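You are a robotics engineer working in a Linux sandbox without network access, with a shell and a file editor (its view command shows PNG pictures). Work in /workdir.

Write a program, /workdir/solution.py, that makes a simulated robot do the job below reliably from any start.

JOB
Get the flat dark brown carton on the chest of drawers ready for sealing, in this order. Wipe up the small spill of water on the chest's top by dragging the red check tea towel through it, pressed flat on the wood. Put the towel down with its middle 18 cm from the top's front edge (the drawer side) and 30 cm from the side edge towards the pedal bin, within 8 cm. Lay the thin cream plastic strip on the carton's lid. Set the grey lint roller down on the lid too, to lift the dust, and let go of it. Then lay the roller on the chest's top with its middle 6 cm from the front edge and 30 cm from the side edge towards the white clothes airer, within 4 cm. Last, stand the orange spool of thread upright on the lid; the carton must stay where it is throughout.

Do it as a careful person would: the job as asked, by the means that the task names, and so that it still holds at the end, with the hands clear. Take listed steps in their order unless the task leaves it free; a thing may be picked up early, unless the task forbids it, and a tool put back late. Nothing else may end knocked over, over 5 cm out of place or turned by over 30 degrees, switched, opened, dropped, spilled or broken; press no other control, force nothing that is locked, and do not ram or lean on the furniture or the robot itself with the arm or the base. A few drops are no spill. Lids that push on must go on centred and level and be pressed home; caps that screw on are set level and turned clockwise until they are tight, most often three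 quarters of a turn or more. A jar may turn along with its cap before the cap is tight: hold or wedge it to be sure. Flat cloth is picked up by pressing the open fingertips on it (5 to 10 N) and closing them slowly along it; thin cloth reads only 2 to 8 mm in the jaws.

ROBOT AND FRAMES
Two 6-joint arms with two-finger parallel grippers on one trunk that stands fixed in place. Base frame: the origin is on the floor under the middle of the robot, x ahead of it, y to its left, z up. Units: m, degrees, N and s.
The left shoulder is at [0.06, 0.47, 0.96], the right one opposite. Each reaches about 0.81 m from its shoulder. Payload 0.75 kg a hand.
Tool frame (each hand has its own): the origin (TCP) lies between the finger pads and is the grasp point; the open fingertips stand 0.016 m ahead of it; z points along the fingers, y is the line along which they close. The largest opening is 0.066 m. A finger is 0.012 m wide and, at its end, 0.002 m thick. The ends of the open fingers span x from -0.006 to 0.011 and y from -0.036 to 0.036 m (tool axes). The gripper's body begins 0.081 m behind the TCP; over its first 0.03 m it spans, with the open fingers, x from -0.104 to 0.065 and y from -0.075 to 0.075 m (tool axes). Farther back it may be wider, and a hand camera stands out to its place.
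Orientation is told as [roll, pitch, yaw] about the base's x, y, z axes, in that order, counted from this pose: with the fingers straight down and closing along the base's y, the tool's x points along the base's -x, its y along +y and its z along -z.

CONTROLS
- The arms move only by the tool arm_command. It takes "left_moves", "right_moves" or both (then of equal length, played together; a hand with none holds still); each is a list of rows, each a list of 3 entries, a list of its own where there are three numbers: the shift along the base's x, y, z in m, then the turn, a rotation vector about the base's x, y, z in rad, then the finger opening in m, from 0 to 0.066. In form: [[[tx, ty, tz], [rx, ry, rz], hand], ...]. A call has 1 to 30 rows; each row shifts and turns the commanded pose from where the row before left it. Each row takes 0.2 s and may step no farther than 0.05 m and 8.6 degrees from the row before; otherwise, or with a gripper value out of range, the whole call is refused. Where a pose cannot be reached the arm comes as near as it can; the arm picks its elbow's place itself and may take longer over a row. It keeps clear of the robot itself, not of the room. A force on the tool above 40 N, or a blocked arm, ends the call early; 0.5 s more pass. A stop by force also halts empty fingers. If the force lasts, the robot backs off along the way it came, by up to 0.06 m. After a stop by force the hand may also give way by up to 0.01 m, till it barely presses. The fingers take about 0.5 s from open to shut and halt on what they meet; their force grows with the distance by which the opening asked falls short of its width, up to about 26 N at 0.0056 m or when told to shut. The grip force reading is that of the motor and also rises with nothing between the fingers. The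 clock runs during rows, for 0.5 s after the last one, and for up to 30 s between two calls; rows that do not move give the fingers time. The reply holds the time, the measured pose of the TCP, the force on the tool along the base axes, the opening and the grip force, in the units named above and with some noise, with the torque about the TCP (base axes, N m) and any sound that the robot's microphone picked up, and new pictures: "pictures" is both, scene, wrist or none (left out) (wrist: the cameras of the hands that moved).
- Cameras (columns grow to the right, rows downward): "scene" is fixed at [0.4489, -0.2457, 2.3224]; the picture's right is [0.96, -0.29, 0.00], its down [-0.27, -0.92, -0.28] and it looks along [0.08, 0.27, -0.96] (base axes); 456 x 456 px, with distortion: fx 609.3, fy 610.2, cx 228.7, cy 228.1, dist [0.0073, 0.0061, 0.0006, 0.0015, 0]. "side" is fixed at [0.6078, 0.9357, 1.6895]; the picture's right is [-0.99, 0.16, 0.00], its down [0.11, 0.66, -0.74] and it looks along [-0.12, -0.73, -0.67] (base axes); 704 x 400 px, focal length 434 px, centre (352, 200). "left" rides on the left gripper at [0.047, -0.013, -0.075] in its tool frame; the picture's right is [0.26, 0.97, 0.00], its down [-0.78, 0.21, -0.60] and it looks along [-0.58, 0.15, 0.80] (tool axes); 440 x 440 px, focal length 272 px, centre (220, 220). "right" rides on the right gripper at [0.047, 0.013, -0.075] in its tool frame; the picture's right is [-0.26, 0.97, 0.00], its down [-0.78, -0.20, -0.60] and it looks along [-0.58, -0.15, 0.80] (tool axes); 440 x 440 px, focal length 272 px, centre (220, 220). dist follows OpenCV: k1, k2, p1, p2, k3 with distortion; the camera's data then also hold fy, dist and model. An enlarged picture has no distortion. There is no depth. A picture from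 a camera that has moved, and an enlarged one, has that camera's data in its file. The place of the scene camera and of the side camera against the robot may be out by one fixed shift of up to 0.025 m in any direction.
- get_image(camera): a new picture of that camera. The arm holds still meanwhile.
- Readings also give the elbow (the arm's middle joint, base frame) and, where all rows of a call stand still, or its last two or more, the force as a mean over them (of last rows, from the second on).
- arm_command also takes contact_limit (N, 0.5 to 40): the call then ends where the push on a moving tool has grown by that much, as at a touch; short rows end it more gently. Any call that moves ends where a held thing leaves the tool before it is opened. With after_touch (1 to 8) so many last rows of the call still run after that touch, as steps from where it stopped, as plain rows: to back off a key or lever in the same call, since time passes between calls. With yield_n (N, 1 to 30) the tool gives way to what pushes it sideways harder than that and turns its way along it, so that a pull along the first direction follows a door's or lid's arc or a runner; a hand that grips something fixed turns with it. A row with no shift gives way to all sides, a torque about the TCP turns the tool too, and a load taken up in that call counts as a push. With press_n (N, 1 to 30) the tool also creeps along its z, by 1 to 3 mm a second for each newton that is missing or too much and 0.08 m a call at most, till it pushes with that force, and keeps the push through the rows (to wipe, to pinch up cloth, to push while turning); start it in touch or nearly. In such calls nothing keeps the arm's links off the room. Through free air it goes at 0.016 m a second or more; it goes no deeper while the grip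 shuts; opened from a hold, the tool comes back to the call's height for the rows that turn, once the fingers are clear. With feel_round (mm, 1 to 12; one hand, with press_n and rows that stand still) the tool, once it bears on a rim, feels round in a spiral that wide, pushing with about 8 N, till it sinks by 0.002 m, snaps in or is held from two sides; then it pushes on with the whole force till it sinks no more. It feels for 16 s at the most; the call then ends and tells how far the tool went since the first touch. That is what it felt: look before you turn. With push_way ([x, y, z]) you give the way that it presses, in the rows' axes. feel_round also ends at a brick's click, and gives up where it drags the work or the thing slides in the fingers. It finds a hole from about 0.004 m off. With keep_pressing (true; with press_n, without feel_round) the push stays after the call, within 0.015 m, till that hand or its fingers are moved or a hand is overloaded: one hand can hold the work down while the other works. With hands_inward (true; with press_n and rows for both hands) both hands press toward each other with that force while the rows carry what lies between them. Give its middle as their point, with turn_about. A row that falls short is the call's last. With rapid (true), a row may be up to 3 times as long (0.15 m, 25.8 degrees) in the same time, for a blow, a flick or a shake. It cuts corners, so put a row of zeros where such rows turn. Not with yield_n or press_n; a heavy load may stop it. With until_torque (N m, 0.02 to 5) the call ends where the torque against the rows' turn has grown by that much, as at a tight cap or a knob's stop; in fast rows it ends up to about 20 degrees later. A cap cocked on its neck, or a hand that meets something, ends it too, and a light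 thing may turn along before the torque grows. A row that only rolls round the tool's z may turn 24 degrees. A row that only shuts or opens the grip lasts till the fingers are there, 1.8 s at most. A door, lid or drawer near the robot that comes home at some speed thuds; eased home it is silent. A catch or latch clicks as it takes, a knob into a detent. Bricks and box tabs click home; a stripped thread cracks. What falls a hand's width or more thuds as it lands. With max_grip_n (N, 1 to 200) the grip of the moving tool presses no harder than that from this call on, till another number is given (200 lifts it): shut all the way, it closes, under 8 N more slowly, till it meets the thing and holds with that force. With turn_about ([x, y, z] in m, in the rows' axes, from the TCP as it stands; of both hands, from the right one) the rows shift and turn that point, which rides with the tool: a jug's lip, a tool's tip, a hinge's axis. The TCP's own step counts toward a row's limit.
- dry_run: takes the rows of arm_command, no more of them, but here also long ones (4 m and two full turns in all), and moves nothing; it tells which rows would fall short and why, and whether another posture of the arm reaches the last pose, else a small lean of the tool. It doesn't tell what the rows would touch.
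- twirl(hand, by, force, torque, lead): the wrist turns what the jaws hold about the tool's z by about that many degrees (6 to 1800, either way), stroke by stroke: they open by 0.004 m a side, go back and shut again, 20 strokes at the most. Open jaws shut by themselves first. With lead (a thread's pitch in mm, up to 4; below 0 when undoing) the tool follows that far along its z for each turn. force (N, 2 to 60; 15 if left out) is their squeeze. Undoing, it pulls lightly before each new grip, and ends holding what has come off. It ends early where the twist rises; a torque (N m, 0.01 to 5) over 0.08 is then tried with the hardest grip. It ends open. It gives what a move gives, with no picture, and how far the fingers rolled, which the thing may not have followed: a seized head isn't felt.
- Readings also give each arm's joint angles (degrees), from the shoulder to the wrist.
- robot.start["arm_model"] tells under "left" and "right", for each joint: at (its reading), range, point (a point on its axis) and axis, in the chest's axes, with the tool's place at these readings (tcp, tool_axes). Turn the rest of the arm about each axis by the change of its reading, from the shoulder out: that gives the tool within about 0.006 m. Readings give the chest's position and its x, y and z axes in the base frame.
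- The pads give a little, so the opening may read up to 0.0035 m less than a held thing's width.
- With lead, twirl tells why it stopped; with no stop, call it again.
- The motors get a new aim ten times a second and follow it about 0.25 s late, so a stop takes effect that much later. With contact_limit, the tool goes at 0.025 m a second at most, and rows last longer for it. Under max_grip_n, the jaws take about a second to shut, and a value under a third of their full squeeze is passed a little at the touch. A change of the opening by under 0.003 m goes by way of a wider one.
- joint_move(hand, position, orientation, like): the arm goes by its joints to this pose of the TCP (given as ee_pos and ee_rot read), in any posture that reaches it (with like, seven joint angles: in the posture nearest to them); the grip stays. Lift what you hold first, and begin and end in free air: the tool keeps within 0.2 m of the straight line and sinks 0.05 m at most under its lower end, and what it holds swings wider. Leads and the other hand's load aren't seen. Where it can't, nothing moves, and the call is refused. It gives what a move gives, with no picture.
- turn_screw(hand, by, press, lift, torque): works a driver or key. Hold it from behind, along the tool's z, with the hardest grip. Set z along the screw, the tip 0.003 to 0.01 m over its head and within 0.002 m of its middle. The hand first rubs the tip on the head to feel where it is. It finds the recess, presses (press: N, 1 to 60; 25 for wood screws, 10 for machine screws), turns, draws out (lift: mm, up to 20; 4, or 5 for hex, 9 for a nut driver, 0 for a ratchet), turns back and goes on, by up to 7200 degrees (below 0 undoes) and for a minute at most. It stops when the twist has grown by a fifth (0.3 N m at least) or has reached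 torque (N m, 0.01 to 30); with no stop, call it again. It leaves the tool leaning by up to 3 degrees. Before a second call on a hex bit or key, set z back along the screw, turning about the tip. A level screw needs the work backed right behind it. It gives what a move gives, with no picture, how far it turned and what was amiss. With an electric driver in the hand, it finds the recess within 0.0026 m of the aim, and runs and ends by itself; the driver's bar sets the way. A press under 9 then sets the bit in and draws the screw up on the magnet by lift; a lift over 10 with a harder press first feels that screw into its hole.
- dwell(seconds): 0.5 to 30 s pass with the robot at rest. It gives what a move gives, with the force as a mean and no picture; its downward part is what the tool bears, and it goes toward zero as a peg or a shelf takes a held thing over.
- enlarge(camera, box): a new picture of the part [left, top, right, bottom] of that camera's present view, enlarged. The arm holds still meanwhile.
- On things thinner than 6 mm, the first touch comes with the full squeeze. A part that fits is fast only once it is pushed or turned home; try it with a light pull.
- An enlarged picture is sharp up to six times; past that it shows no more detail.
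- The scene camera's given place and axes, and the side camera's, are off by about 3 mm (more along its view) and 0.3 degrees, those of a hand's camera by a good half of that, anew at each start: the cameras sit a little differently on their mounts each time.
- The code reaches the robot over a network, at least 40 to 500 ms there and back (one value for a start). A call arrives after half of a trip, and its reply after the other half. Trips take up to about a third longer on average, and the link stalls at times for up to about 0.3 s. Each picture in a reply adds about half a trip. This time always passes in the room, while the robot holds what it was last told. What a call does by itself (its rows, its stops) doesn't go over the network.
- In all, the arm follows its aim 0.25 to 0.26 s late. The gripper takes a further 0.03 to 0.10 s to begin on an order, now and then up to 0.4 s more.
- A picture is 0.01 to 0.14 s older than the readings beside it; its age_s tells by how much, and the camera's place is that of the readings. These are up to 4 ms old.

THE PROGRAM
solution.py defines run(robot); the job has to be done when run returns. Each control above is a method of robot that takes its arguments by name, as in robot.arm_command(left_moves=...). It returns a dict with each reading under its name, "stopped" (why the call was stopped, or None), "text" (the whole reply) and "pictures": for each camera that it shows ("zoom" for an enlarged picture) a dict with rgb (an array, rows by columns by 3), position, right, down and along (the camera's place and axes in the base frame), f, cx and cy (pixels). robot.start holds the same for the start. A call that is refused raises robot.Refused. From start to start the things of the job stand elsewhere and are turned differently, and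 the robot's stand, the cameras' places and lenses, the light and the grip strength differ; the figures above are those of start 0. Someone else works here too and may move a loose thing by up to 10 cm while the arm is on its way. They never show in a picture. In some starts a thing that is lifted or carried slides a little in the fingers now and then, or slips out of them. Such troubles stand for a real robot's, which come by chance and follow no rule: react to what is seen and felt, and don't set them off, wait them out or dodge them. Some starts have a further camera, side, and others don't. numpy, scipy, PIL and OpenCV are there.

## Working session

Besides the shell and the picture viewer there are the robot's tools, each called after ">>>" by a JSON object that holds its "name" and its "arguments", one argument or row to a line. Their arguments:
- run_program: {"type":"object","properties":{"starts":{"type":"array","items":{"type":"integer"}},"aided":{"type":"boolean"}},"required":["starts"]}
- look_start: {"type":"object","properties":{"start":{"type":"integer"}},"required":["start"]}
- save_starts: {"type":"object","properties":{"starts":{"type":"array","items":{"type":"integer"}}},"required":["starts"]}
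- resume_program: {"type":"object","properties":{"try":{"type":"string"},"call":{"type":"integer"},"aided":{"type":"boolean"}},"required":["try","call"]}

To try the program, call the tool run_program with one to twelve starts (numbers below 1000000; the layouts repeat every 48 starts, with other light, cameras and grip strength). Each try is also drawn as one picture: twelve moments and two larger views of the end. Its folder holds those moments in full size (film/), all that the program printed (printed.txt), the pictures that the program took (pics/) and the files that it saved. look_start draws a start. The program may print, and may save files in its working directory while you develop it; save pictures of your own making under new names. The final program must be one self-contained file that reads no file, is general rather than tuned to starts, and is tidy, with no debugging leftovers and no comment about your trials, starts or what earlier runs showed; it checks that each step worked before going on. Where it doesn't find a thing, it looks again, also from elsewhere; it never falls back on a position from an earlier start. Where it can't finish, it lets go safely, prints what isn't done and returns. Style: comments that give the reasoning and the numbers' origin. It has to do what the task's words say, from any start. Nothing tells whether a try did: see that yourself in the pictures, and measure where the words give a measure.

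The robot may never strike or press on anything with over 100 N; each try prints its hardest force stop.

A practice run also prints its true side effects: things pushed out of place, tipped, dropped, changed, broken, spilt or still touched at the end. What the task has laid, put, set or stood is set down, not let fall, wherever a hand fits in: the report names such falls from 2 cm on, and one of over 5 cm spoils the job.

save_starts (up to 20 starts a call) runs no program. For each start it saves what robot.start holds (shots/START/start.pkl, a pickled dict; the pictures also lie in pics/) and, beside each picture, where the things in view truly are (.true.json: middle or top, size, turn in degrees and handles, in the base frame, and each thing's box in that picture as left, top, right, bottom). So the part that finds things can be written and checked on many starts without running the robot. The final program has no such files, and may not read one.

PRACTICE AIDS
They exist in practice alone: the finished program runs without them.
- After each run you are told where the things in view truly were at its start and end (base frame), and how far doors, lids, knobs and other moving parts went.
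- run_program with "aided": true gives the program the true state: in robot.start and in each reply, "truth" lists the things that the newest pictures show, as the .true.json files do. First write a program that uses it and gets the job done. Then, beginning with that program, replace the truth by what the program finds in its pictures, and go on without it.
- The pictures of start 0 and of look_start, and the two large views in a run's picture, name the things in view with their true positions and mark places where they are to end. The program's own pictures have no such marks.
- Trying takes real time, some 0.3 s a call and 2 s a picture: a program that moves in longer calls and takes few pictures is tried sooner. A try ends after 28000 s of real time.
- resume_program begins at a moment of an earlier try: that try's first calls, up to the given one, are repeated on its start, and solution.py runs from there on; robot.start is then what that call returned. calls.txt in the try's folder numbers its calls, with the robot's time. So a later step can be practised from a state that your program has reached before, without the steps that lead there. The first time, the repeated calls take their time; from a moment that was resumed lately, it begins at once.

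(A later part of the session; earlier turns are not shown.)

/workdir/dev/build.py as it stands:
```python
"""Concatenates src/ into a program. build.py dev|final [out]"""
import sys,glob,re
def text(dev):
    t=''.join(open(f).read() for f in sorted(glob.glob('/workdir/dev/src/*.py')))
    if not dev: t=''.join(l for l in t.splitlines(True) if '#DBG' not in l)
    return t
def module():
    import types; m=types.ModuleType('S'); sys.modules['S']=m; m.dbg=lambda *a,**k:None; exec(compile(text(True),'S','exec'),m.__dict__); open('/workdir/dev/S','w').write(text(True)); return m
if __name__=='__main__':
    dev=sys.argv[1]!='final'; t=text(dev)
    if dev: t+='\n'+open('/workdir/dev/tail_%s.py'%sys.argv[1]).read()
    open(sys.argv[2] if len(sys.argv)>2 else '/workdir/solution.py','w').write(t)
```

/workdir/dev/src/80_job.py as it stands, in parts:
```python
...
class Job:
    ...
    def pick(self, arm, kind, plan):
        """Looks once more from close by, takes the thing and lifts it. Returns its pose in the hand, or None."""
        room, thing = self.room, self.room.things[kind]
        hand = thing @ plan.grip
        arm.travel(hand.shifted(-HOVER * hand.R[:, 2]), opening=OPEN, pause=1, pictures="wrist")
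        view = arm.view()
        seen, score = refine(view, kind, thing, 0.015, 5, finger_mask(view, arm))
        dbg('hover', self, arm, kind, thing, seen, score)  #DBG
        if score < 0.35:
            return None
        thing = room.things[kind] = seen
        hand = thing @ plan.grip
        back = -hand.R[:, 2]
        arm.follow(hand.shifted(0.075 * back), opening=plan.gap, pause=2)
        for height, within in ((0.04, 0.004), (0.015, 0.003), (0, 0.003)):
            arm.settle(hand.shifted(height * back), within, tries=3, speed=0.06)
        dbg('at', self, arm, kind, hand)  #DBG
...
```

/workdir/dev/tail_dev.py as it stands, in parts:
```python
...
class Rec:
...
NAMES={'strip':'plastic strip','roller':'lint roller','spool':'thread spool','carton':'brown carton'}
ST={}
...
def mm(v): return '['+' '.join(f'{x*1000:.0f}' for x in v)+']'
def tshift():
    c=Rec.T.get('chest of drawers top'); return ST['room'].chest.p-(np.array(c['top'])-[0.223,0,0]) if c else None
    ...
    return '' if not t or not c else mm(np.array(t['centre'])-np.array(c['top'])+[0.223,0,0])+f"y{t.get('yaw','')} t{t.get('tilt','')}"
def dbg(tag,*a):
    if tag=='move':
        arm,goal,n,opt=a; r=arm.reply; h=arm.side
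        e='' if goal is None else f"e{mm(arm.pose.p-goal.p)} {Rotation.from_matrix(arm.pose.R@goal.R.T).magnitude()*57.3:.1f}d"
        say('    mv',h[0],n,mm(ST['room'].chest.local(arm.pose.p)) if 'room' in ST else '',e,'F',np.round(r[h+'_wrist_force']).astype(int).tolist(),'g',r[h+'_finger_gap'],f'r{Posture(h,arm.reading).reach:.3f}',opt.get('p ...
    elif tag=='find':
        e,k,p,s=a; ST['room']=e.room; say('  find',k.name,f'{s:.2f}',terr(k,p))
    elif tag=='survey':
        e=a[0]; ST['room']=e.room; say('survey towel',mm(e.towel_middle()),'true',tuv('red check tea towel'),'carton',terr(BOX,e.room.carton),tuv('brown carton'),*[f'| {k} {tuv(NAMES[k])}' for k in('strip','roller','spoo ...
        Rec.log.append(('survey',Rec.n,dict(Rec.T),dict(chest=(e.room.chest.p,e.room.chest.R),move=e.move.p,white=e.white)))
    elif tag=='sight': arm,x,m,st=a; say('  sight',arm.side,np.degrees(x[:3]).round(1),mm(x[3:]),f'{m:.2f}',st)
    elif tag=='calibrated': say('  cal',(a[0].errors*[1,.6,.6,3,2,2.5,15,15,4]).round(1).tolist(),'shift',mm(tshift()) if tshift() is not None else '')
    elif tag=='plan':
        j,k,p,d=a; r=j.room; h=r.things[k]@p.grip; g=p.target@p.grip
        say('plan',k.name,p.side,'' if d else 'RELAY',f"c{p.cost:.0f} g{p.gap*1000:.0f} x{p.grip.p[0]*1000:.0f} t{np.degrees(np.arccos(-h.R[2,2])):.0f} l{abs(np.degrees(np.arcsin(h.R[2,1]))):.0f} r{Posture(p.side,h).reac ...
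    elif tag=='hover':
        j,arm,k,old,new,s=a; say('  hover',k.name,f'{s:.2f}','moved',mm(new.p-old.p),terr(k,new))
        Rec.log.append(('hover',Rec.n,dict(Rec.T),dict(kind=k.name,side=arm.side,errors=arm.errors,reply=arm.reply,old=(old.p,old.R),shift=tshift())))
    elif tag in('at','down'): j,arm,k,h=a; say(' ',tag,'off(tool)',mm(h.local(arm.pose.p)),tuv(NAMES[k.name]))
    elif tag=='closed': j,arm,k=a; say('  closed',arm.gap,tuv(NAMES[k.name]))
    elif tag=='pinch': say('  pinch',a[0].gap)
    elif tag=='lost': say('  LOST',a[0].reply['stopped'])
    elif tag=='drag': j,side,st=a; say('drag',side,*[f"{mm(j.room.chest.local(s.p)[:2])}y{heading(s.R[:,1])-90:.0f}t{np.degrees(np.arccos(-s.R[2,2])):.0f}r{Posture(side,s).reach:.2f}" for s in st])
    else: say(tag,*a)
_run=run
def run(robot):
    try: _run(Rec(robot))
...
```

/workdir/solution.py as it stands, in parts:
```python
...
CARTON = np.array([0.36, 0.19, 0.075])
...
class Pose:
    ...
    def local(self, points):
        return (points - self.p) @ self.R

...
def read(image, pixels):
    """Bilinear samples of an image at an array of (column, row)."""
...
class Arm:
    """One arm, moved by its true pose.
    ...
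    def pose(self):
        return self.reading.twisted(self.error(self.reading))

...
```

```bash
cd /workdir/runs; cut -c1-230 008_start3/log.txt | grep -v "  find"
```

```text
  1   2.9     mv l 11  e[0 5 -1] 0.7d F [-1, 10, -10] g 0.0659 r0.479   
  2   5.8     mv r 11  e[1 -4 -2] 0.8d F [-1, -11, -10] g 0.0658 r0.479   
  6   5.8 survey towel [280 108] true [282 102 1]y t carton err[3 6 0] -0deg tilt0 [250 -260 37]y-180.0 t0 | strip [25 -240 6]y90.0 t0 | roller [52 274 26]y-81.0 t0 | spool [27 -383 21]y23.0 t0 real23
  6   5.8 spill [0.06112598 0.01633071] 0.06849898 254
  6   5.8 drag right [186 -62]y-10t15r0.45 [61 21]y-37t0r0.43 [61 41]y-39t0r0.44 [61 -9]y-34t0r0.41 [61 26]y-37t0r0.43 [166 -12]y-18t15r0.46
  8  16.0     mv r 10 [93 -9 180] e[-6 4 3] 1.2d F [-15, -9, -13] g 0.0658 r0.534   
  8  16.0   sight right [ 0.2  2.1 -2.7] [1 -17 -2] 0.95 True
  9  21.1     mv r 6 [-16 -72 176] e[5 0 -1] 1.2d F [8, 4, 8] g 0.0658 r0.380   
  9  21.1   sight right [ 1.4  2.8 -2.3] [3 -17 -7] 0.80 True
 10  23.5     mv r 5 [99 7 174] e[-0 -1 -3] 0.8d F [-13, -8, -12] g 0.0658 r0.515   
 10  23.5   sight right [ 0.5  2.4 -2.6] [1 -18 -4] 0.94 True
 10  23.5   cal [-0.6, 0.1, 0.2, 1.3, 1.4, 2.3, 5.3, -15.0, -0.9] shift [1 -18 0]
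 11  26.5     mv r 8 [140 -52 176] e[-4 2 -1] 1.1d F [-14, -8, -12] g 0.0658 r0.516   
 12  29.2     mv r 5 [165 -58 109] e[2 -1 5] 0.9d F [1, 0, 5] g 0.0606 r0.487   
 13  31.2     mv r 5 [185 -60 37] e[-1 2 -0] 0.2d F [2, 0, 7] g 0.0606 r0.462   
 14  32.5     mv r 3 [185 -62 19] e[-1 -0 1] 0.2d F [2, 2, 7] g 0.0606 r0.453   
 15  34.2     mv r 5 [188 -62 16]  F [4, 3, 15] g 0.0605 r0.451 7  
 16  44.9     mv r 12 [189 -65 16]  F [-6, -3, -1] g 0.0041 r0.450 7  STOP stopped in row 11 (right hand): the held thing left the tool; the commanded pose is now the measured one
 16  44.9   pinch 0.0041
 17  48.9     mv r 16 [70 20 15] e[9 -2 -1] 2.1d F [14, 5, 12] g 0.0023 r0.436 5  
 18  50.2     mv r 3 [56 39 15] e[-5 -3 -0] 0.5d F [-8, -13, 3] g 0.0023 r0.440 5  
 19  52.0     mv r 5 [58 4 15] e[-3 13 0] 1.2d F [9, 12, 13] g 0.0023 r0.422 5  
 20  53.3     mv r 3 [63 15 15] e[1 -12 -0] 0.8d F [-8, -11, 5] g 0.0023 r0.433 5  
 21  56.2     mv r 11 [159 -3 16] e[-7 9 1] 1.0d F [-15, -4, 12] g 0.0023 r0.459 5  
 22  57.1     mv r 1 [162 -5 16] e[2 -2 -12] 1.1d F [-14, -7, 0] g 0.0023 r0.463   
 23  59.0     mv r 4 [162 -7 16]  F [-13, -8, -2] g 0.0447 r0.464   
 24  60.2     mv r 2 [162 -8 33] e[-0 -0 -13] 1.4d F [-3, -2, -8] g 0.0451 r0.476   
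 25  62.1     mv r 6 [132 7 200] e[5 -1 13] 1.3d F [-14, -12, -13] g 0.0451 r0.556   
 26  65.6     mv r 14 [-199 77 198] e[2 -0 -2] 0.7d F [0, -11, -11] g 0.066 r0.490   
 31  65.6 survey towel [231 126] true [220 95 5]y t carton err[3 6 0] -0deg tilt0 [250 -260 37]y-180.0 t0 | strip [25 -240 6]y90.0 t0 | roller [52 274 26]y-81.0 t0 | spool [27 -383 21]y23.0 t0 real159
 31  65.6 left 0.021256447 0.0 0.0
 31  65.6 done wipe up the spill
 31  65.6 done put the towel in its place
 31  65.6 plan strip right  c8 g34 x-24 t19 l12 r0.32/0.51 >[268 -269 81] y45
 32  80.7     mv r 10 [-16 -301 183] e[-6 6 6] 1.7d F [-7, 5, -9] g 0.066 r0.431   
 33  82.4     mv r 5 [8 -293 108] e[3 -6 2] 0.7d F [2, -4, 6] g 0.066 r0.375   
 33  82.4   hover strip 0.91 moved [0 6 0] err[1 6 0] -1deg tilt0
 34  84.3     mv r 3 [8 -278 87] e[1 -1 -6] 0.9d F [10, -6, 6] g 0.0341 r0.356   
 35  85.6     mv r 3 [13 -268 63] e[-1 0 3] 0.2d F [7, -6, 5] g 0.0341 r0.336   
 36  87.0     mv r 3 [18 -262 39] e[-1 -0 3] 1.0d F [-1, -2, 7] g 0.0341 r0.318   
 37  87.9     mv r 1 [20 -261 34] e[0 1 -2] 0.2d F [-1, -1, 4] g 0.0341 r0.318   
 38  89.0     mv r 2 [24 -258 22] e[1 0 1] 0.2d F [0, -2, 7] g 0.0341 r0.312   
 38  89.0   at off(tool) [-0 -1 -0] [25 -240 6]y90.0 t0
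 39  90.9     mv r 5 [24 -257 21]  F [1, -2, 8] g 0.0136 r0.311   
 40  91.9     mv r 1 [24 -257 21]  F [1, -4, 7] g 0.0136 r0.311   
 40  91.9   closed 0.0136 [28 -239 6]y91.0 t1
 41  93.2     mv r 3 [20 -258 47] e[-3 1 -10] 2.0d F [2, 0, -9] g 0.013 r0.331   
 42  94.7     mv r 4 [27 -261 138] e[5 -2 1] 0.4d F [-1, -2, -9] g 0.013 r0.399   
 43  97.2     mv r 8 [248 -284 137] e[-2 -0 1] 1.5d F [-18, 2, -10] g 0.013 r0.531   
 44  98.3     mv r 2 [252 -281 119] e[2 3 3] 0.5d F [6, 0, 7] g 0.013 r0.522   
 45  99.3     mv r 1 [251 -283 116] e[0 0 -0] 0.1d F [2, 1, 5] g 0.013 r0.520   
 46 100.2     mv r 1 [251 -284 101] e[0 -1 -1] 0.5d F [6, 1, 6] g 0.013 r0.513   
 47 101.1     mv r 1 [250 -284 96] e[0 -1 1] 0.3d F [14, -2, 15] g 0.013 r0.508   
 47 101.1   down off(tool) [0 -1 -0] [268 -274 81]y45.0 t7
 48 103.2     mv r 5 [250 -285 94]  F [-5, 0, -1] g 0.0334 r0.507   
 49 104.4     mv r 2 [247 -285 103] e[-3 1 -2] 0.8d F [-15, 2, -8] g 0.0336 r0.512   
 50 105.9     mv r 4 [236 -288 148] e[6 -1 -14] 1.9d F [1, 0, -8] g 0.0336 r0.534   
 51 107.0     mv r 2 [224 -288 189] e[1 1 2] 0.3d F [0, 1, -8] g 0.0336 r0.551   
 52 110.4     mv r 13 [-209 73 219] e[-8 -5 19] 2.8d F [1, -11, -13] g 0.0641 r0.502   
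 58 110.4 survey towel [232 127] true [220 95 5]y t carton err[2 6 0] -0deg tilt0 [250 -260 37]y-180.0 t0 | strip [268 -274 81]y45.0 t0 | roller [52 274 26]y-81.0 t0 | spool [27 -383 21]y23.0 t0 real239
 58 110.4 done lay the strip on the lid
 58 110.4 plan roller right  c6 g66 x-34 t38 l16 r0.49/0.45 >[222 -224 101] y-135
 59 121.4     mv r 6 [24 181 170] e[-1 -1 -7] 1.1d F [-10, -11, -7] g 0.0641 r0.487   
 60 123.3     mv r 6 [40 244 98] e[1 1 0] 0.1d F [-8, -13, -4] g 0.0641 r0.489   
 60 123.3   hover roller 0.49 moved [-2 8 0] err[3 -3 -1] -1deg tilt0
 61 124.8     mv r 3 [38 260 86] e[-0 0 0] 0.3d F [-8, -15, -3] g 0.0641 r0.495   
 62 126.2     mv r 3 [45 281 57] e[1 -0 -1] 0.4d F [-10, -15, -2] g 0.0641 r0.500   
 63 127.5     mv r 3 [48 295 38] e[1 -1 -0] 0.3d F [-9, -16, -3] g 0.0641 r0.504   
 64 128.6     mv r 2 [49 304 26] e[0 -1 -1] 0.1d F [-11, -16, -2] g 0.0641 r0.508   
 64 128.6   at off(tool) [1 0 -0] [52 274 26]y-81.0 t0
 65 130.7     mv r 5 [50 305 27]  F [-8, -16, 0] g 0.0251 r0.508   
 66 131.7     mv r 1 [50 305 27]  F [-8, -14, 0] g 0.0251 r0.508   
 66 131.7   closed 0.0251 [53 275 26]y-82.0 t0
 67 133.0     mv r 3 [48 308 47] e[-1 3 -14] 0.9d F [-6, -10, -7] g 0.025 r0.521   
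 68 134.6     mv r 4 [49 307 146] e[-0 2 4] 0.4d F [-9, -13, -12] g 0.0247 r0.563   
 69 139.1     mv r 19 [247 -193 156] e[-0 6 14] 1.8d F [-16, 3, -8] g 0.0244 r0.473   
 70 140.4     mv r 3 [248 -204 129] e[1 -5 7] 0.8d F [2, 2, 6] g 0.0244 r0.462   
 71 141.4     mv r 1 [247 -203 122] e[0 -4 1] 0.7d F [1, 0, 6] g 0.0244 r0.458   
 72 142.5     mv r 2 [246 -201 106] e[-1 -2 -2] 0.4d F [2, -1, 7] g 0.0244 r0.447   
 73 143.4     mv r 1 [247 -198 100] e[0 1 -0] 0.4d F [-3, 0, 2] g 0.0244 r0.447   
 73 143.4   down off(tool) [-0 1 1] [232 -218 82]y-134.0 t23
 74 145.7     mv r 5 [247 -197 100]  F [-4, 1, 2] g 0.066 r0.447   
 75 146.8     mv r 2 [246 -197 103] e[-1 0 -9] 0.5d F [-11, 0, -8] g 0.066 r0.449   
 76 148.6     mv r 5 [219 -212 149] e[6 -1 -10] 1.6d F [2, 0, -9] g 0.066 r0.461   
 77 149.7     mv r 2 [194 -224 188] e[1 -0 1] 0.2d F [2, 0, -9] g 0.066 r0.470   
 78 152.8     mv r 12 [-204 72 217] e[-3 -5 17] 2.5d F [0, -11, -12] g 0.066 r0.500   
 82 152.8 survey towel [232 125] true [221 94 5]y t carton err[-0 6 0] 0deg tilt0 [249 -389 37]y-161.0 t0 | strip [270 -395 81]y63.0 t0 | roller [247 -208 26]y-136.0 t0 | spool [27 -383 21]y23.0 t0 real320
 82 152.8 plan roller right  c3 g66 x-34 t25 l16 r0.47/0.49 >[206 -350 101] y-131
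 83 163.0     mv r 12 [192 -185 176] e[-5 7 -1] 1.3d F [-14, 0, -9] g 0.066 r0.493   
 84 164.7     mv r 5 [233 -191 112] e[3 -2 3] 0.7d F [1, 0, 6] g 0.066 r0.476   
 84 164.7   hover roller 0.58 moved [1 -2 0] err[-2 -1 -1] -0deg tilt0
 85 166.2     mv r 3 [237 -191 96] e[-0 -2 1] 0.5d F [2, 0, 7] g 0.066 r0.471   
 86 167.7     mv r 4 [251 -187 62] e[-1 0 -1] 0.7d F [-2, -1, 4] g 0.066 r0.468   
 87 169.2     mv r 3 [264 -185 42] e[1 1 1] 0.5d F [3, 1, 7] g 0.066 r0.466   
 88 170.3     mv r 2 [268 -185 25] e[-1 1 -2] 0.4d F [-3, 1, 5] g 0.066 r0.465   
 88 170.3   at off(tool) [1 2 2] [247 -208 26]y-136.0 t0
 89 172.2     mv r 5 [269 -185 24]  F [-2, 1, 3] g 0.0236 r0.464   
 90 173.1     mv r 1 [269 -185 24]  F [-2, 1, 4] g 0.0236 r0.464   
 90 173.1   closed 0.0236 [247 -208 26]y-136.0 t0
 91 174.6     mv r 4 [268 -185 47] e[-1 0 -15] 2.1d F [-7, 0, -8] g 0.0236 r0.481   
 92 176.1     mv r 4 [274 -186 134] e[5 -0 -8] 0.7d F [1, 1, -9] g 0.0236 r0.526   
 93 177.9     mv r 5 [232 -326 146] e[4 -3 7] 1.3d F [20, -4, 5] g 0.0236 r0.511   
 94 179.0     mv r 2 [226 -323 120] e[-2 0 1] 0.8d F [19, -8, 6] g 0.0236 r0.495   
 95 180.1     mv r 2 [227 -321 108] e[-1 2 3] 0.2d F [16, -6, 5] g 0.0236 r0.487   
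 96 181.1     mv r 1 [227 -321 107] e[-1 1 3] 0.4d F [11, -3, 2] g 0.0236 r0.486   
 97 182.0     mv r 1 [227 -323 102] e[-0 -0 4] 0.7d F [10, -2, 5] g 0.0236 r0.483   
 98 182.9     mv r 1 [227 -324 100] e[-1 -1 2] 0.6d F [9, -4, 6] g 0.0236 r0.482   
 98 182.9   down off(tool) [1 -0 -2] [207 -350 101]y-131.0 t1
 99 184.8     mv r 5 [227 -324 100]  F [1, -1, 1] g 0.0657 r0.482   
100 185.9     mv r 2 [225 -323 107] e[-2 1 -6] 0.9d F [-10, 3, -7] g 0.0661 r0.486   
101 187.7     mv r 5 [206 -331 157] e[4 -1 -9] 1.5d F [0, 0, -8] g 0.0661 r0.507   
102 188.8     mv r 2 [194 -335 187] e[1 -1 0] 0.5d F [1, 1, -9] g 0.0661 r0.519   
103 192.4     mv r 14 [-207 77 219] e[-6 -0 19] 3.1d F [0, -12, -14] g 0.0661 r0.506   
109 192.4 survey towel [233 125] true [221 94 5]y t carton err[0 7 0] 0deg tilt0 [249 -389 37]y-161.0 t0 | strip [270 -395 81]y63.0 t0 | roller [207 -350 101]y-131.0 t0 | spool [27 -383 21]y23.0 t0 real408
109 192.4 done set the roller on the lid
109 192.4 plan roller right  c2 g66 x-35 t19 l16 r0.51/0.34 >[60 -100 25] y-90
110 205.1     mv r 15 [202 -313 184] e[3 5 -3] 1.3d F [-16, 5, -12] g 0.0661 r0.533   
110 205.1   hover roller 0.44 moved [1 -3 0] err[-1 -2 -0] 0deg tilt0
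111 206.7     mv r 3 [207 -324 174] e[3 -2 1] 0.2d F [6, 0, 6] g 0.0661 r0.528   
112 208.0     mv r 3 [212 -325 142] e[-3 -1 2] 0.3d F [5, -1, 8] g 0.0661 r0.511   
113 209.3     mv r 3 [221 -326 120] e[-2 -1 4] 0.3d F [2, -2, 8] g 0.0661 r0.504   
114 210.2     mv r 1 [223 -325 115] e[-0 -0 -1] 0.1d F [-3, -1, 3] g 0.0661 r0.503   
115 211.4     mv r 2 [229 -324 104] e[1 1 2] 0.1d F [2, -2, 7] g 0.0661 r0.502   
115 211.4   at off(tool) [-2 -1 -2] [207 -350 101]y-131.0 t0
116 213.3     mv r 5 [229 -324 101]  F [4, -1, 6] g 0.0246 r0.501   
117 214.2     mv r 1 [229 -324 101]  F [3, -1, 8] g 0.0245 r0.501   
117 214.2   closed 0.0245 [208 -351 101]y-133.0 t0
118 215.5     mv r 3 [226 -323 130] e[-2 2 -6] 0.8d F [-16, 4, -11] g 0.0245 r0.517   
119 216.4     mv r 1 [228 -325 142] e[0 1 1] 0.3d F [-17, 4, -12] g 0.0245 r0.523   
120 219.4     mv r 11 [66 -64 137] e[6 -1 -4] 1.1d F [13, 4, 6] g 0.0245 r0.423   
121 221.6     mv r 7 [55 -65 50] e[-4 -2 4] 0.3d F [11, 5, 4] g 0.0245 r0.351   
122 222.5     mv r 1 [57 -64 51] e[-3 -0 4] 1.1d F [0, 1, 2] g 0.0245 r0.351   
123 223.6     mv r 2 [62 -62 36] e[2 1 3] 0.9d F [0, -1, 7] g 0.0245 r0.345   
124 224.5     mv r 1 [61 -62 31] e[1 1 -1] 0.3d F [-2, 0, 1] g 0.0245 r0.345   
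125 225.5     mv r 1 [59 -64 26] e[-1 -0 1] 0.4d F [2, 2, 6] g 0.0245 r0.341   
125 225.5   down off(tool) [0 1 -0] [60 -100 26]y-91.0 t0
126 227.2     mv r 5 [60 -64 26]  F [-2, 0, 4] g 0.0661 r0.340   
127 228.3     mv r 2 [57 -67 27] e[-3 -3 -11] 1.4d F [-3, -1, -8] g 0.0661 r0.343   
128 230.0     mv r 5 [46 -74 91] e[3 1 -3] 0.8d F [0, 3, -9] g 0.0661 r0.375   
129 231.5     mv r 4 [24 -90 189] e[3 1 2] 0.2d F [1, 2, -9] g 0.0661 r0.435   
130 233.7     mv r 7 [-201 75 208] e[-0 -3 8] 2.5d F [0, -11, -13] g 0.0661 r0.496   
136 233.7 survey towel [233 125] true [221 94 5]y t carton err[-0 7 0] 0deg tilt0 [249 -389 37]y-161.0 t0 | strip [270 -395 81]y63.0 t0 | roller [60 -100 26]y-91.0 t0 | spool [27 -383 21]y23.0 t0 real474
136 233.7 done lay the roller in its place
136 233.7 plan spool right  c1 g66 x4 t20 l0 r0.35/0.50 >[211 -363 97] y-26
137 243.4     mv r 12 [-31 -389 175] e[-6 3 -2] 1.5d F [-4, 7, -8] g 0.0661 r0.428   
138 244.9     mv r 4 [3 -389 116] e[4 -3 6] 1.3d F [0, -2, 7] g 0.0661 r0.388   
138 244.9   hover spool 0.72 moved [2 -4 0] err[3 2 0] tilt0
139 246.3     mv r 3 [4 -389 97] e[-1 -0 1] 0.4d F [-2, -2, 8] g 0.0661 r0.378   
140 247.9     mv r 4 [17 -383 66] e[0 2 3] 0.2d F [0, -2, 6] g 0.0661 r0.360   
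141 249.3     mv r 3 [25 -383 38] e[-0 0 -2] 0.3d F [1, -2, 7] g 0.0661 r0.345   
142 250.4     mv r 2 [30 -382 26] e[-0 -1 0] 0.3d F [0, -2, 7] g 0.0661 r0.340   
142 250.4   at off(tool) [0 -0 -0] [27 -383 21]y23.0 t0
143 252.8     mv r 5 [32 -380 24]  F [-2, 0, 4] g 0.02 r0.340   
144 253.9     mv r 1 [32 -380 24]  F [2, -2, 7] g 0.0193 r0.340   
144 253.9   closed 0.0193 [28 -385 22]y23.0 t0
145 255.5     mv r 4 [28 -381 47] e[-2 0 -13] 2.1d F [2, 0, -9] g 0.0193 r0.358   
146 257.0     mv r 4 [33 -383 140] e[3 -2 -0] 0.5d F [1, -1, -8] g 0.0193 r0.421   
147 259.1     mv r 7 [207 -361 148] e[-6 2 9] 1.7d F [-16, 5, -11] g 0.0193 r0.514   
148 260.4     mv r 3 [216 -362 124] e[3 1 4] 0.7d F [2, 0, 6] g 0.0193 r0.505   
149 261.4     mv r 1 [213 -363 118] e[1 -0 -1] 0.2d F [4, 1, 7] g 0.0193 r0.502   
150 262.3     mv r 1 [213 -363 103] e[0 -0 -3] 0.5d F [6, -1, 6] g 0.0193 r0.493   
151 263.2     mv r 1 [213 -363 99] e[1 0 0] 0.4d F [7, -1, 9] g 0.0193 r0.491   
151 263.2   down off(tool) [-1 0 1] [209 -363 96]y-4.0 t0
152 264.9     mv r 5 [213 -363 97]  F [8, -2, 5] g 0.0661 r0.490   
153 266.0     mv r 2 [211 -363 102] e[-2 -0 -6] 0.5d F [-10, 3, -7] g 0.0661 r0.493   
154 267.7     mv r 5 [198 -362 153] e[6 -2 -12] 1.6d F [1, -1, -9] g 0.0661 r0.518   
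155 269.0     mv r 2 [188 -364 188] e[1 -3 1] 0.2d F [3, 0, -6] g 0.0661 r0.534   
156 272.5     mv r 14 [-204 80 221] e[-3 2 21] 2.6d F [0, -10, -13] g 0.0661 r0.504   
162 272.5 survey towel [232 125] true [221 94 5]y t carton err[0 7 0] 0deg tilt0 [249 -389 37]y-161.0 t0 | strip [270 -395 81]y63.0 t0 | roller [60 -100 26]y-91.0 t0 | spool [209 -363 96]y-4.0 t0 real539
162 272.5 done stand the spool on the lid
162 272.5 end real540 cpu54
```

View /workdir/runs/008_start3/film.png

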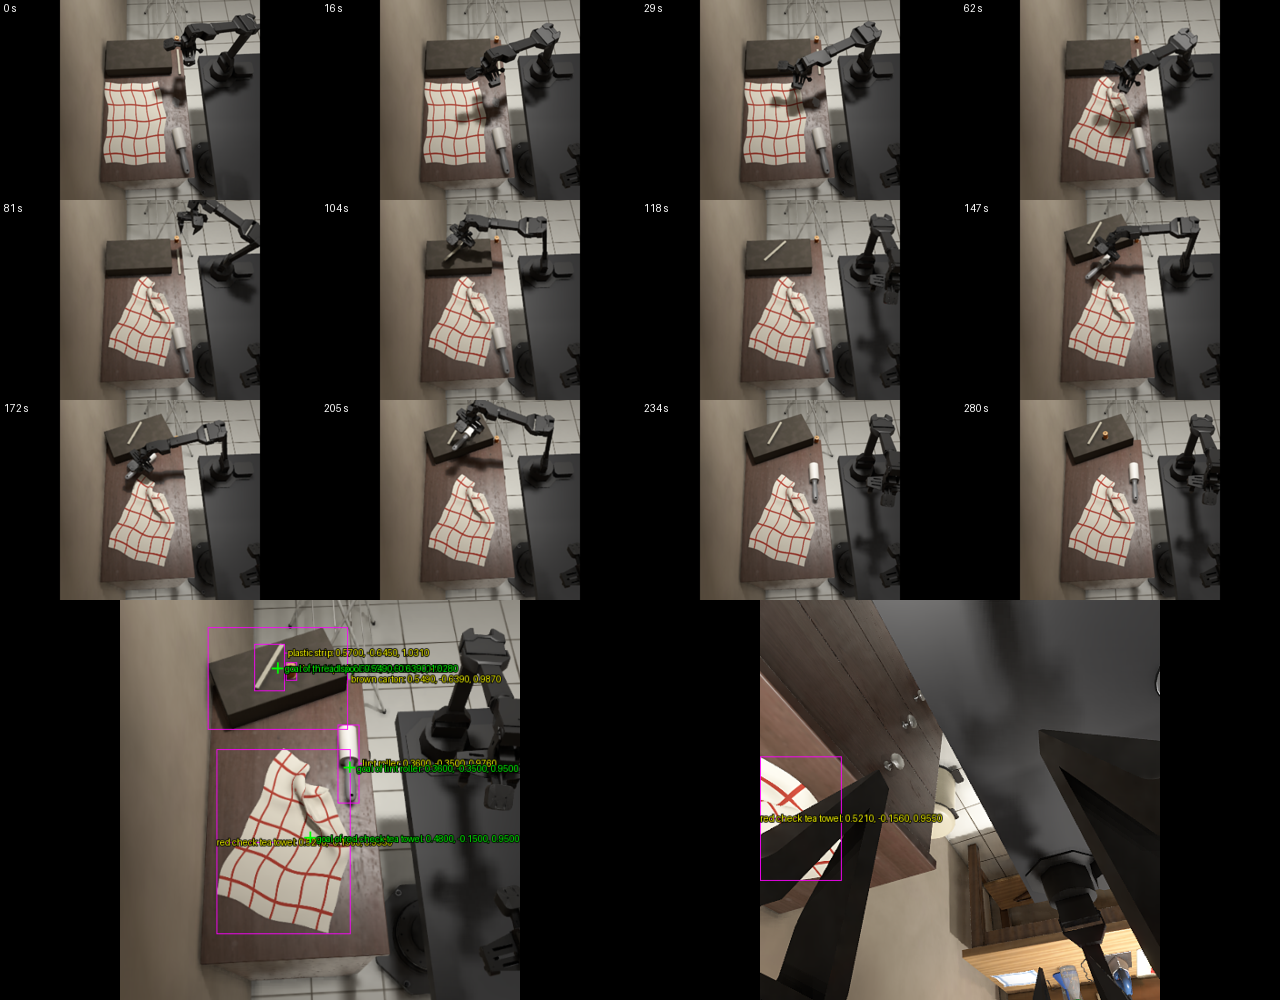

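```bash
cd /workdir/runs; cut -c1-230 008_start0/log.txt | awk '$1<75' | grep -v "  find xx"; grep -v " mv " 008_start0/log.txt | awk '$1>=75' | grep -v find | cut -c1-200; sed -n 60,76p 008_start3/calls.txt | cut -c1-200; ls 008_start3 008_start3/film
```

```text
  1   3.0     mv l 11  e[1 -2 -0] 1.3d F [2, -13, 10] g 0.066 r0.485   
  2   6.0     mv r 11  e[1 3 4] 1.5d F [3, 13, 10] g 0.0658 r0.488   
  4   6.0   find roller 0.38 err[-2 -1 -1] 1deg tilt0
  5   6.0   find spool 0.57 err[-0 1 0] tilt0
  6   6.0   find strip 0.75 err[-1 1 0] -0deg tilt0
  6   6.0 survey towel [280 107] true [282 102 1]y t carton err[-0 -2 0] 0deg tilt0 [250 -260 37]y180.0 t0 | strip [44 -185 6]y86.0 t0 | roller [19 286 26]y-91.0 t0 | spool [14 -356 21]y-64.0 t0 real23
  6   6.0 spill [0.05951417 0.01129555] 0.14410016 247
  6   6.0 drag left [174 -38]y-30t25r0.52 [60 16]y-53t10r0.46 [60 36]y-55t10r0.45 [60 -14]y-50t15r0.46 [60 21]y-53t10r0.46 [154 12]y-38t20r0.50
  8  17.4     mv l 10 [56 174 174] e[-8 2 -3] 1.2d F [-14, 4, -11] g 0.066 r0.516   
  8  17.4   sight left [-0.9 -1.7 -0.2] [4 -14 1] 0.94 True
  9  22.3     mv l 6 [-47 213 181] e[8 0 4] 0.6d F [8, -4, 10] g 0.066 r0.379   
  9  22.3   sight left [-0.7 -1.5 -0.1] [4 -13 6] 0.84 True
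 10  24.8     mv l 5 [79 175 175] e[-6 3 -2] 0.7d F [-14, 5, -11] g 0.066 r0.503   
 10  24.8   sight left [-0.8 -1.6 -0.3] [5 -13 2] 0.95 True
 10  24.8   cal [-0.1, -0.0, -0.2, -0.4, -1.6, -0.0, -0.3, -9.5, 0.4] shift [5 -13 0]
 11  27.5     mv l 5 [106 1 178] e[-3 2 1] 0.9d F [-14, 10, -9] g 0.066 r0.533   
 12  30.2     mv l 5 [146 -21 100] e[5 -2 1] 0.7d F [3, -3, 7] g 0.06 r0.520   
 13  32.3     mv l 5 [171 -37 35] e[-3 1 -2] 0.6d F [-9, 7, -1] g 0.06 r0.520   
 14  33.9     mv l 3 [177 -41 22] e[3 -3 4] 0.8d F [4, -3, 8] g 0.06 r0.517   
 15  35.7     mv l 5 [179 -42 22]  F [8, -4, 15] g 0.06 r0.516 7  
 16  44.3     mv l 12 [178 -45 21]  F [8, -7, 12] g 0.0032 r0.514 7  
 16  44.3   pinch 0.0032
 17  47.9     mv l 14 [66 19 21] e[6 3 -1] 1.0d F [15, -9, 12] g 0.0029 r0.457 5  
 18  49.2     mv l 2 [56 32 21] e[-3 -4 -0] 0.6d F [12, -11, 12] g 0.0029 r0.446 5  
 19  51.0     mv l 5 [57 0 21] e[-2 14 0] 1.2d F [-9, 11, 8] g 0.0029 r0.448 5  
 20  52.5     mv l 3 [56 7 21] e[-3 -14 -0] 1.8d F [-11, 0, 8] g 0.0031 r0.452 5  
 21  55.3     mv l 10 [150 13 21] e[-4 1 0] 0.9d F [-16, 4, 12] g 0.0031 r0.492 5  
 22  56.3     mv l 1 [152 15 21] e[2 2 -12] 0.9d F [-15, 6, -1] g 0.0032 r0.497   
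 23  59.0     mv l 4 [153 16 22]  F [-6, 3, -3] g 0.0445 r0.497   
 24  60.2     mv l 2 [154 18 44] e[2 3 -8] 1.1d F [-15, 7, -6] g 0.0447 r0.510   
 25  62.2     mv l 6 [125 42 177] e[6 -4 -10] 1.4d F [-2, 1, -9] g 0.0447 r0.557   
 26  64.8     mv l 9 [-261 4 212] e[-5 2 12] 1.7d F [-1, 5, -10] g 0.066 r0.481   
 28  64.8   find roller 0.39 err[-2 -2 -1] 1deg tilt0
 29  64.8   find roller 0.38 err[-2 -1 -1] 1deg tilt0
 30  64.8   find spool 0.57 err[-0 1 0] tilt0
 31  64.8   find strip 0.74 err[-1 1 0] -0deg tilt0
 31  64.8 survey towel [252 125] true [247 114 1]y t carton err[-0 -2 0] 0deg tilt0 [250 -260 37]y180.0 t0 | strip [44 -185 6]y86.0 t0 | roller [19 286 26]y-91.0 t0 | spool [14 -356 21]y-64.0 t0 real157
 31  64.8 left 2.975677e-07 0.0 0.0
 31  64.8 done wipe up the spill
 31  64.8 drag left [136 126]y-20t15r0.45 [104 126]y-20t10r0.44
 32  74.7     mv l 9 [97 144 175] e[1 3 -2] 0.7d F [-14, 5, -8] g 0.066 r0.509   
 33  77.1     mv l 5 [114 135 112] e[0 1 8] 1.0d F [3, 0, 5] g 0.0597 r0.478   
 34  79.3     mv l 5 [136 126 35] e[0 0 -2] 0.2d F [3, 0, 7] g 0.0597 r0.460   
 35  80.7     mv l 3 [137 125 21] e[1 -1 3] 0.3d F [4, -1, 9] g 0.0597 r0.453   
 36  82.5     mv l 5 [137 125 21]  F [6, -3, 15] g 0.0597 r0.452 7  
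 37  88.5     mv l 12 [138 124 21]  F [8, -3, 17] g 0.0021 r0.450 7  
 37  88.5   pinch 0.0021
 38  90.3     mv l 4 [109 128 20] e[5 2 -0] 0.6d F [16, -5, 13] g 0.002 r0.443 5  
 39  91.3     mv l 1 [101 129 21] e[-8 1 -12] 2.2d F [-4, 3, -2] g 0.002 r0.444   
 40  93.5     mv l 4 [101 130 21]  F [5, -2, 3] g 0.0447 r0.444   
 41  94.7     mv l 2 [101 130 41] e[-0 -0 -10] 1.4d F [-1, 1, -9] g 0.0447 r0.458   
 42  96.5     mv l 5 [86 131 194] e[2 -4 7] 1.0d F [-10, 4, -12] g 0.0447 r0.538   
 43  99.2     mv l 9 [-256 6 207] e[-1 4 7] 1.0d F [-2, 10, -12] g 0.0634 r0.478   
 45  99.2   find roller 0.38 err[-1 -2 -1] 1deg tilt0
 46  99.2   find roller 0.41 err[-1 -1 -1] 1deg tilt0
 47  99.2   find spool 0.58 err[-0 1 0] tilt0
 48  99.2   find strip 0.75 err[-1 2 0] -0deg tilt0
 48  99.2 survey towel [213 134] true [207 122 3]y t carton err[-0 -2 0] 0deg tilt0 [250 -260 37]y180.0 t0 | strip [44 -185 6]y86.0 t0 | roller [19 286 26]y-91.0 t0 | spool [14 -356 21]y-64.0 t0 real231
 48  99.2 done put the towel in its place
 48  99.2 plan strip left  c14 g54 x72 t50 l0 r0.45/0.56 >[234 -247 81] y135
 49 114.1     mv l 8 [62 82 173] e[-2 2 -4] 0.6d F [-14, 0, -8] g 0.0634 r0.473   
 50 116.6     mv l 8 [58 -44 81] e[3 -1 7] 0.6d F [3, 0, 7] g 0.0634 r0.447   
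 50 116.6   hover strip 0.85 moved [-5 -19 0] err[-5 -17 0] -1deg tilt0
 51 118.8     mv l 4 [51 -73 58] e[-0 1 -6] 0.6d F [-3, 4, 2] g 0.054 r0.446   
 52 120.2     mv l 3 [46 -99 40] e[-3 2 -2] 0.5d F [-12, 9, -1] g 0.054 r0.448   
 53 121.6     mv l 3 [45 -120 25] e[-2 -0 -0] 0.5d F [-13, 10, 1] g 0.054 r0.452   
 54 122.8     mv l 2 [47 -129 20] e[2 2 4] 0.5d F [-10, 10, 2] g 0.0542 r0.455   
 55 123.8     mv l 1 [48 -131 20] e[2 0 4] 0.7d F [-9, 13, 7] g 0.054 r0.456   
 56 125.0     mv l 1 [48 -132 20] e[3 -1 4] 0.9d F [-3, 9, 10] g 0.0536 r0.456   
 56 125.0   at off(tool) [-3 3 -2] [44 -185 6]y86.0 t0
 57 127.0     mv l 5 [43 -136 19]  F [-4, 4, 9] g 0.013 r0.456   
 58 128.0     mv l 1 [43 -136 19]  F [-5, 5, 9] g 0.013 r0.456   
 58 128.0   closed 0.013 [41 -187 6]y85.0 t1
 59 129.4     mv l 3 [44 -132 25] e[-2 -1 -26] 2.4d F [-5, 2, -8] g 0.013 r0.465   
 60 131.2     mv l 5 [50 -133 127] e[4 -2 -4] 1.0d F [-1, 0, -9] g 0.013 r0.506   
 61 133.4     mv l 7 [184 -197 149] e[-1 5 15] 2.5d F [-19, 20, -10] g 0.013 r0.580   
 62 134.9     mv l 3 [187 -205 120] e[1 -3 5] 0.7d F [4, -4, 6] g 0.013 r0.574   
 63 135.9     mv l 1 [187 -203 107] e[1 -1 -7] 0.7d F [8, -9, 8] g 0.013 r0.570   
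 64 137.0     mv l 1 [186 -202 94] e[0 -1 -7] 0.6d F [19, -17, 10] g 0.013 r0.565   
 65 138.0     mv l 1 [186 -202 94] e[0 -0 -6] 0.5d F [9, -8, 0] g 0.013 r0.564   
 66 139.0     mv l 1 [186 -202 94] e[-0 -0 1] 0.1d F [21, -18, 8] g 0.013 r0.562   
 66 139.0   down off(tool) [0 -0 0] [224 -238 82]y135.0 t1
 67 142.0     mv l 5 [186 -200 94]  F [3, -2, 1] g 0.0539 r0.562   
 68 143.3     mv l 2 [185 -199 102] e[-1 1 -5] 0.6d F [-7, 7, -8] g 0.0539 r0.566   
 69 144.9     mv l 4 [158 -172 145] e[4 -4 1] 0.6d F [16, -15, 5] g 0.0539 r0.546   
 70 146.3     mv l 3 [122 -137 191] e[1 -1 4] 0.3d F [14, -13, 6] g 0.0539 r0.526   
 71 149.6     mv l 10 [-259 2 219] e[-3 -0 19] 1.3d F [3, -13, 9] g 0.0657 r0.488   
 73 149.6   find roller 0.40 err[-1 -1 -1] 1deg tilt0
 74 149.6   find roller 0.40 err[-2 -1 -1] 1deg tilt0
 76 149.6 survey towel [214 134] true [207 122 3]y t carton err[-0 -3 0] 0deg tilt0 [250 -260 37]y-180.0 t0 | strip [223 -239 81]y135.0 t0 | roller [19 286 26]y-91.0 t0 | spool [14 -356 21]y-64.0 t0 r
 76 149.6 done lay the strip on the lid
 76 149.6 plan roller left  c10 g66 x-50 t41 l8 r0.38/0.53 >[114 -218 101] y-60
 78 163.2   hover roller 0.34 moved [1 -2 0] err[-1 -3 -1] -0deg tilt0
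 85 168.5 survey towel [214 135] true [207 122 3]y t carton err[-0 -3 0] 0deg tilt0 [250 -260 37]y-180.0 t0 | strip [223 -239 81]y135.0 t0 | roller [19 286 26]y-91.0 t0 | spool [14 -356 21]y-64.0 t0 r
 85 168.5 plan roller left  c10 g66 x-50 t41 l8 r0.38/0.53 >[114 -218 101] y-60
 87 183.3   hover roller 0.34 moved [1 -2 0] err[-1 -3 -1] -1deg tilt0
 94 188.8 survey towel [218 134] true [207 122 3]y t carton err[-0 -3 0] 0deg tilt0 [250 -260 37]y-180.0 t0 | strip [223 -239 81]y135.0 t0 | roller [19 286 26]y-91.0 t0 | spool [14 -356 21]y-64.0 t0 r
 94 188.8 plan roller left  c10 g66 x-50 t41 l8 r0.38/0.53 >[114 -218 101] y-60
 96 203.0   hover roller 0.34 moved [1 -2 0] err[-1 -3 -1] -0deg tilt0
103 208.3 survey towel [214 134] true [207 122 3]y t carton err[-0 -2 0] 0deg tilt0 [250 -260 37]y-180.0 t0 | strip [223 -239 81]y135.0 t0 | roller [19 286 26]y-91.0 t0 | spool [14 -356 21]y-64.0 t0 r
103 208.3 plan roller left  c10 g66 x-50 t41 l8 r0.38/0.53 >[114 -218 101] y-60
105 222.1   hover roller 0.32 moved [0 -2 0] err[-1 -3 -1] -0deg tilt0
112 227.3 survey towel [214 134] true [207 122 3]y t carton err[-0 -3 0] 0deg tilt0 [250 -260 37]y-180.0 t0 | strip [223 -239 81]y135.0 t0 | roller [19 286 26]y-91.0 t0 | spool [14 -356 21]y-64.0 t0 r
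112 227.3 plan roller left  c10 g66 x-50 t41 l8 r0.38/0.53 >[114 -218 101] y-60
114 240.6   hover roller 0.32 moved [0 -2 0] err[-1 -3 -1] -1deg tilt0
121 246.0 survey towel [218 134] true [207 122 3]y t carton err[-0 -3 0] 0deg tilt0 [250 -260 37]y-180.0 t0 | strip [223 -239 81]y135.0 t0 | roller [19 286 26]y-91.0 t0 | spool [14 -356 21]y-64.0 t0 r
121 246.0 plan roller left  c10 g66 x-50 t41 l8 r0.38/0.53 >[114 -218 101] y-60
123 259.8   hover roller 0.34 moved [0 -2 0] err[-1 -2 -1] -1deg tilt0
130 265.1 survey towel [214 134] true [207 122 3]y t carton err[-0 -3 0] 0deg tilt0 [250 -260 37]y-180.0 t0 | strip [223 -239 81]y135.0 t0 | roller [19 286 26]y-91.0 t0 | spool [14 -356 21]y-64.0 t0 r
130 265.1 end real545 cpu72
60 123.3 s arm_command
61 124.8 s arm_command
62 126.2 s arm_command
63 127.5 s arm_command
64 128.6 s arm_command
65 130.7 s arm_command
66 131.7 s arm_command
67 133.0 s arm_command
68 134.6 s arm_command
69 139.1 s arm_command
70 140.4 s arm_command
71 141.4 s arm_command
72 142.5 s arm_command
73 143.4 s arm_command
74 145.7 s arm_command
75 146.8 s arm_command
76 148.6 s arm_command
008_start3:
calls.txt
film
film.png
log.pkl
log.txt
pics
printed.txt
solution.py

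008_start3/film:
00_0s.png
01_16s.png
02_29s.png
03_62s.png
04_81s.png
05_104s.png
06_118s.png
07_147s.png
08_172s.png
09_205s.png
10_234s.png
11_280s.png
```

View /workdir/runs/008_start0/film.png

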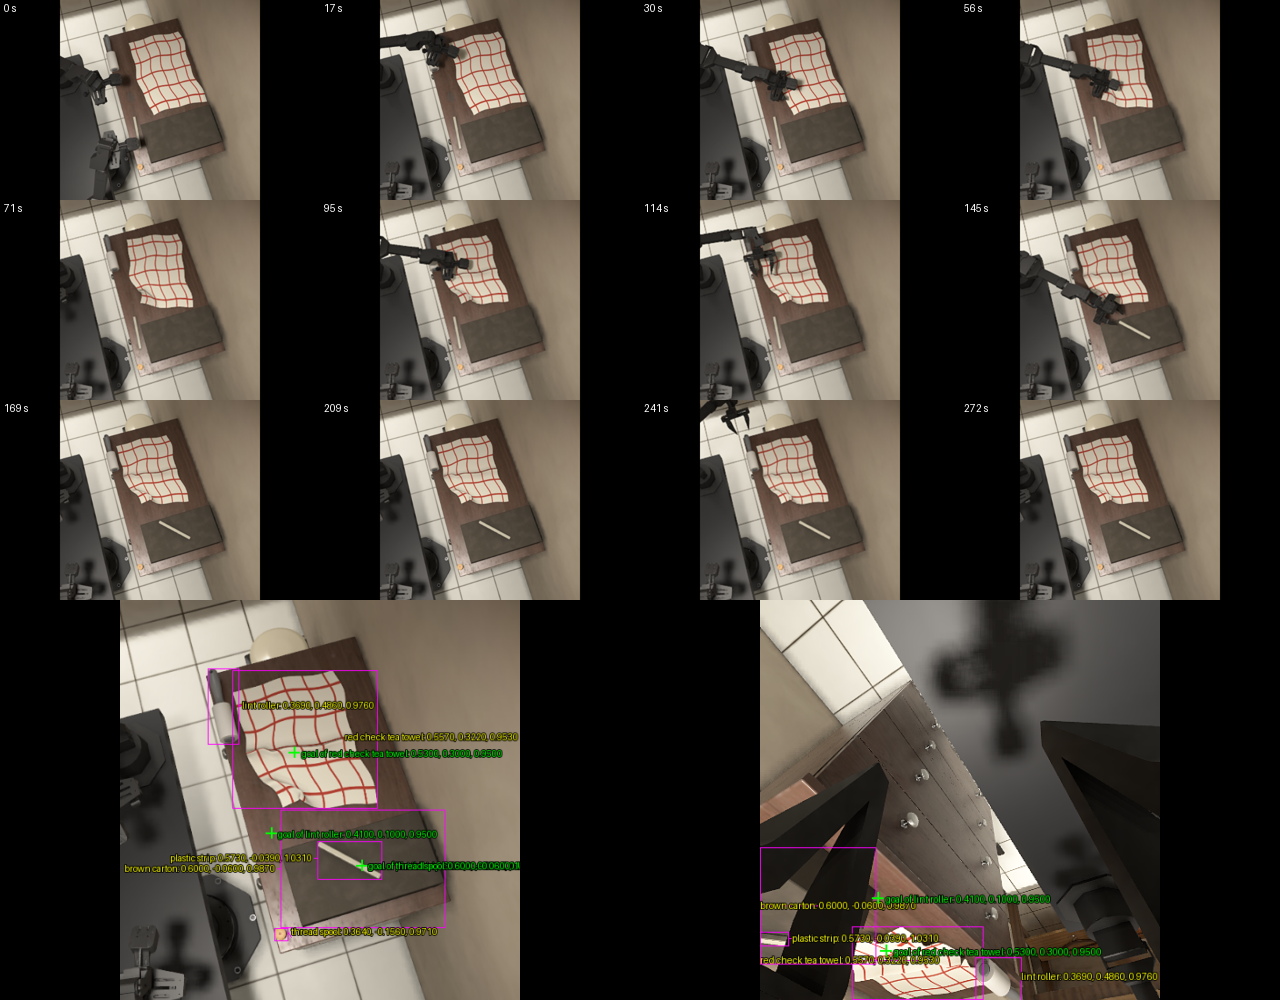

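```bash
cd /workdir/dev; python - <<'EOF'
p='tail_dev.py'; t=open(p).read()
t=t.replace("""opt.get('press_n',''),opt.get('contact_limit',''),""","""opt.get('press_n',''),opt.get('contact_limit',''),inhand(arm),""")
t=t.replace("def dbg(tag,*a):","""def inhand(arm):
    k=ST.get('kind')
    if k is None or tshift() is None or NAMES[k.name] not in Rec.T: return ''
    t=Rec.T[NAMES[k.name]]; d=arm.pose.local(np.array(t['centre'])+tshift())
    c=Rec.T.get('brown carton'); cm=np.linalg.norm(np.array(c['centre'])-ST.setdefault('c0',np.array(c['centre']))) if c else 0
    return (f"IN{mm(d)}t{t['tilt']}y{t['yaw']:.0f}" if np.linalg.norm(d)<0.15 else '')+(f' CARTON{cm*1000:.0f}' if cm>0.0015 else '')
def dbg(tag,*a):""")
t=t.replace("j,k,p,d=a; r=j.room;","j,k,p,d=a; ST['kind']=k; r=j.room;")
t=t.replace("_run=run\n","""for _n in ('wipe','put_towel','lay_strip','dust_lid','lay_roller','stand_spool')[:SKIP]+('wipe','put_towel','lay_strip','dust_lid','lay_roller','stand_spool')[UPTO:]: setattr(Job,_n,lambda s:None)
_run=run
""")
open(p,'w').write(t)
p='build.py'; t=open(p).read()
t=t[:t.index("if __name__")]+'''if __name__=='__main__':
    dev=sys.argv[1]!='final'; t=text(dev); a=sys.argv[2:]+[None]*3
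    if dev: t+=f'\\nSKIP,UPTO={a[0] or 0},{a[1] or 6}\\n'+open('/workdir/dev/tail_dev.py').read()+(open('/workdir/dev/'+a[2]).read() if a[2] else '')
    open('/workdir/solution.py','w').write(t)
'''
open(p,'w').write(t)
EOF
cat > x_pics.py <<'EOF'
# every move with a held thing takes a wrist picture
_f=Arm.follow
def _follow(s,*g,**k):
    if ST.get('kind') and 'pictures' not in k and 0.008<s.gap<0.058: k['pictures']='wrist'
    r=_f(s,*g,**k)
    if k.get('pictures')=='wrist' and ST.get('kind'): Rec.log.append(('held',Rec.n,dict(Rec.T),dict(kind=ST['kind'].name,side=s.side,errors=s.errors,reply=s.reply,shift=tshift())))
    return r
Arm.follow=_follow
EOF
sed -i 's/if score < 0.35:/if score < 0.2:/' src/80_job.py
python build.py dev 3 4 x_pics.py
```

```text
(no output)
```

>>> {"name": "resume_program", "arguments": {
  "try": "008_start3",
  "call": 52,
  "aided": true
}}

```text
start 3: the program ran to its end; ended at 204 s after 59 calls; force stops 0; side effects: brown box was pushed out of place; picture: runs/009_start3/film.png
truly, at the start (base frame, m): red check tea towel middle [0.582, -0.148, 0.951]; chest of drawers top top [0.523, -0.25, 0.95], turned -90.0 degrees; plastic strip middle [0.325, -0.49, 0.956], turned 90.0 degrees; brown carton middle [0.55, -0.51, 0.987], turned -180.0 degrees; lint roller middle [0.352, 0.024, 0.976], turned -81.0 degrees; thread spool middle [0.327, -0.633, 0.971], turned 23.0 degrees; top chest drawer middle [0.456, -0.25, 0.81], slid to 0.0 (shut 0.0, open 0.343)
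truly, at the end (base frame, m): red check tea towel middle [0.518, -0.154, 0.955]; chest of drawers top top [0.523, -0.25, 0.95], turned -90.0 degrees; plastic strip middle [0.565, -0.642, 1.031], turned 65.0 degrees; brown carton middle [0.548, -0.636, 0.987], turned -158.0 degrees; lint roller middle [0.507, -0.592, 1.051], turned -128.0 degrees; thread spool middle [0.327, -0.633, 0.971], turned 23.0 degrees
truly, parts that move: top chest drawer slides from 0 (shut) to 343 (open) mm: 0 at the start, 0 to 0 on the way, 0 at the end; second chest drawer slides from 0 (shut) to 343 (open) mm: 0 at the start, 0 to 0 on the way, 0 at the end
All done.
```

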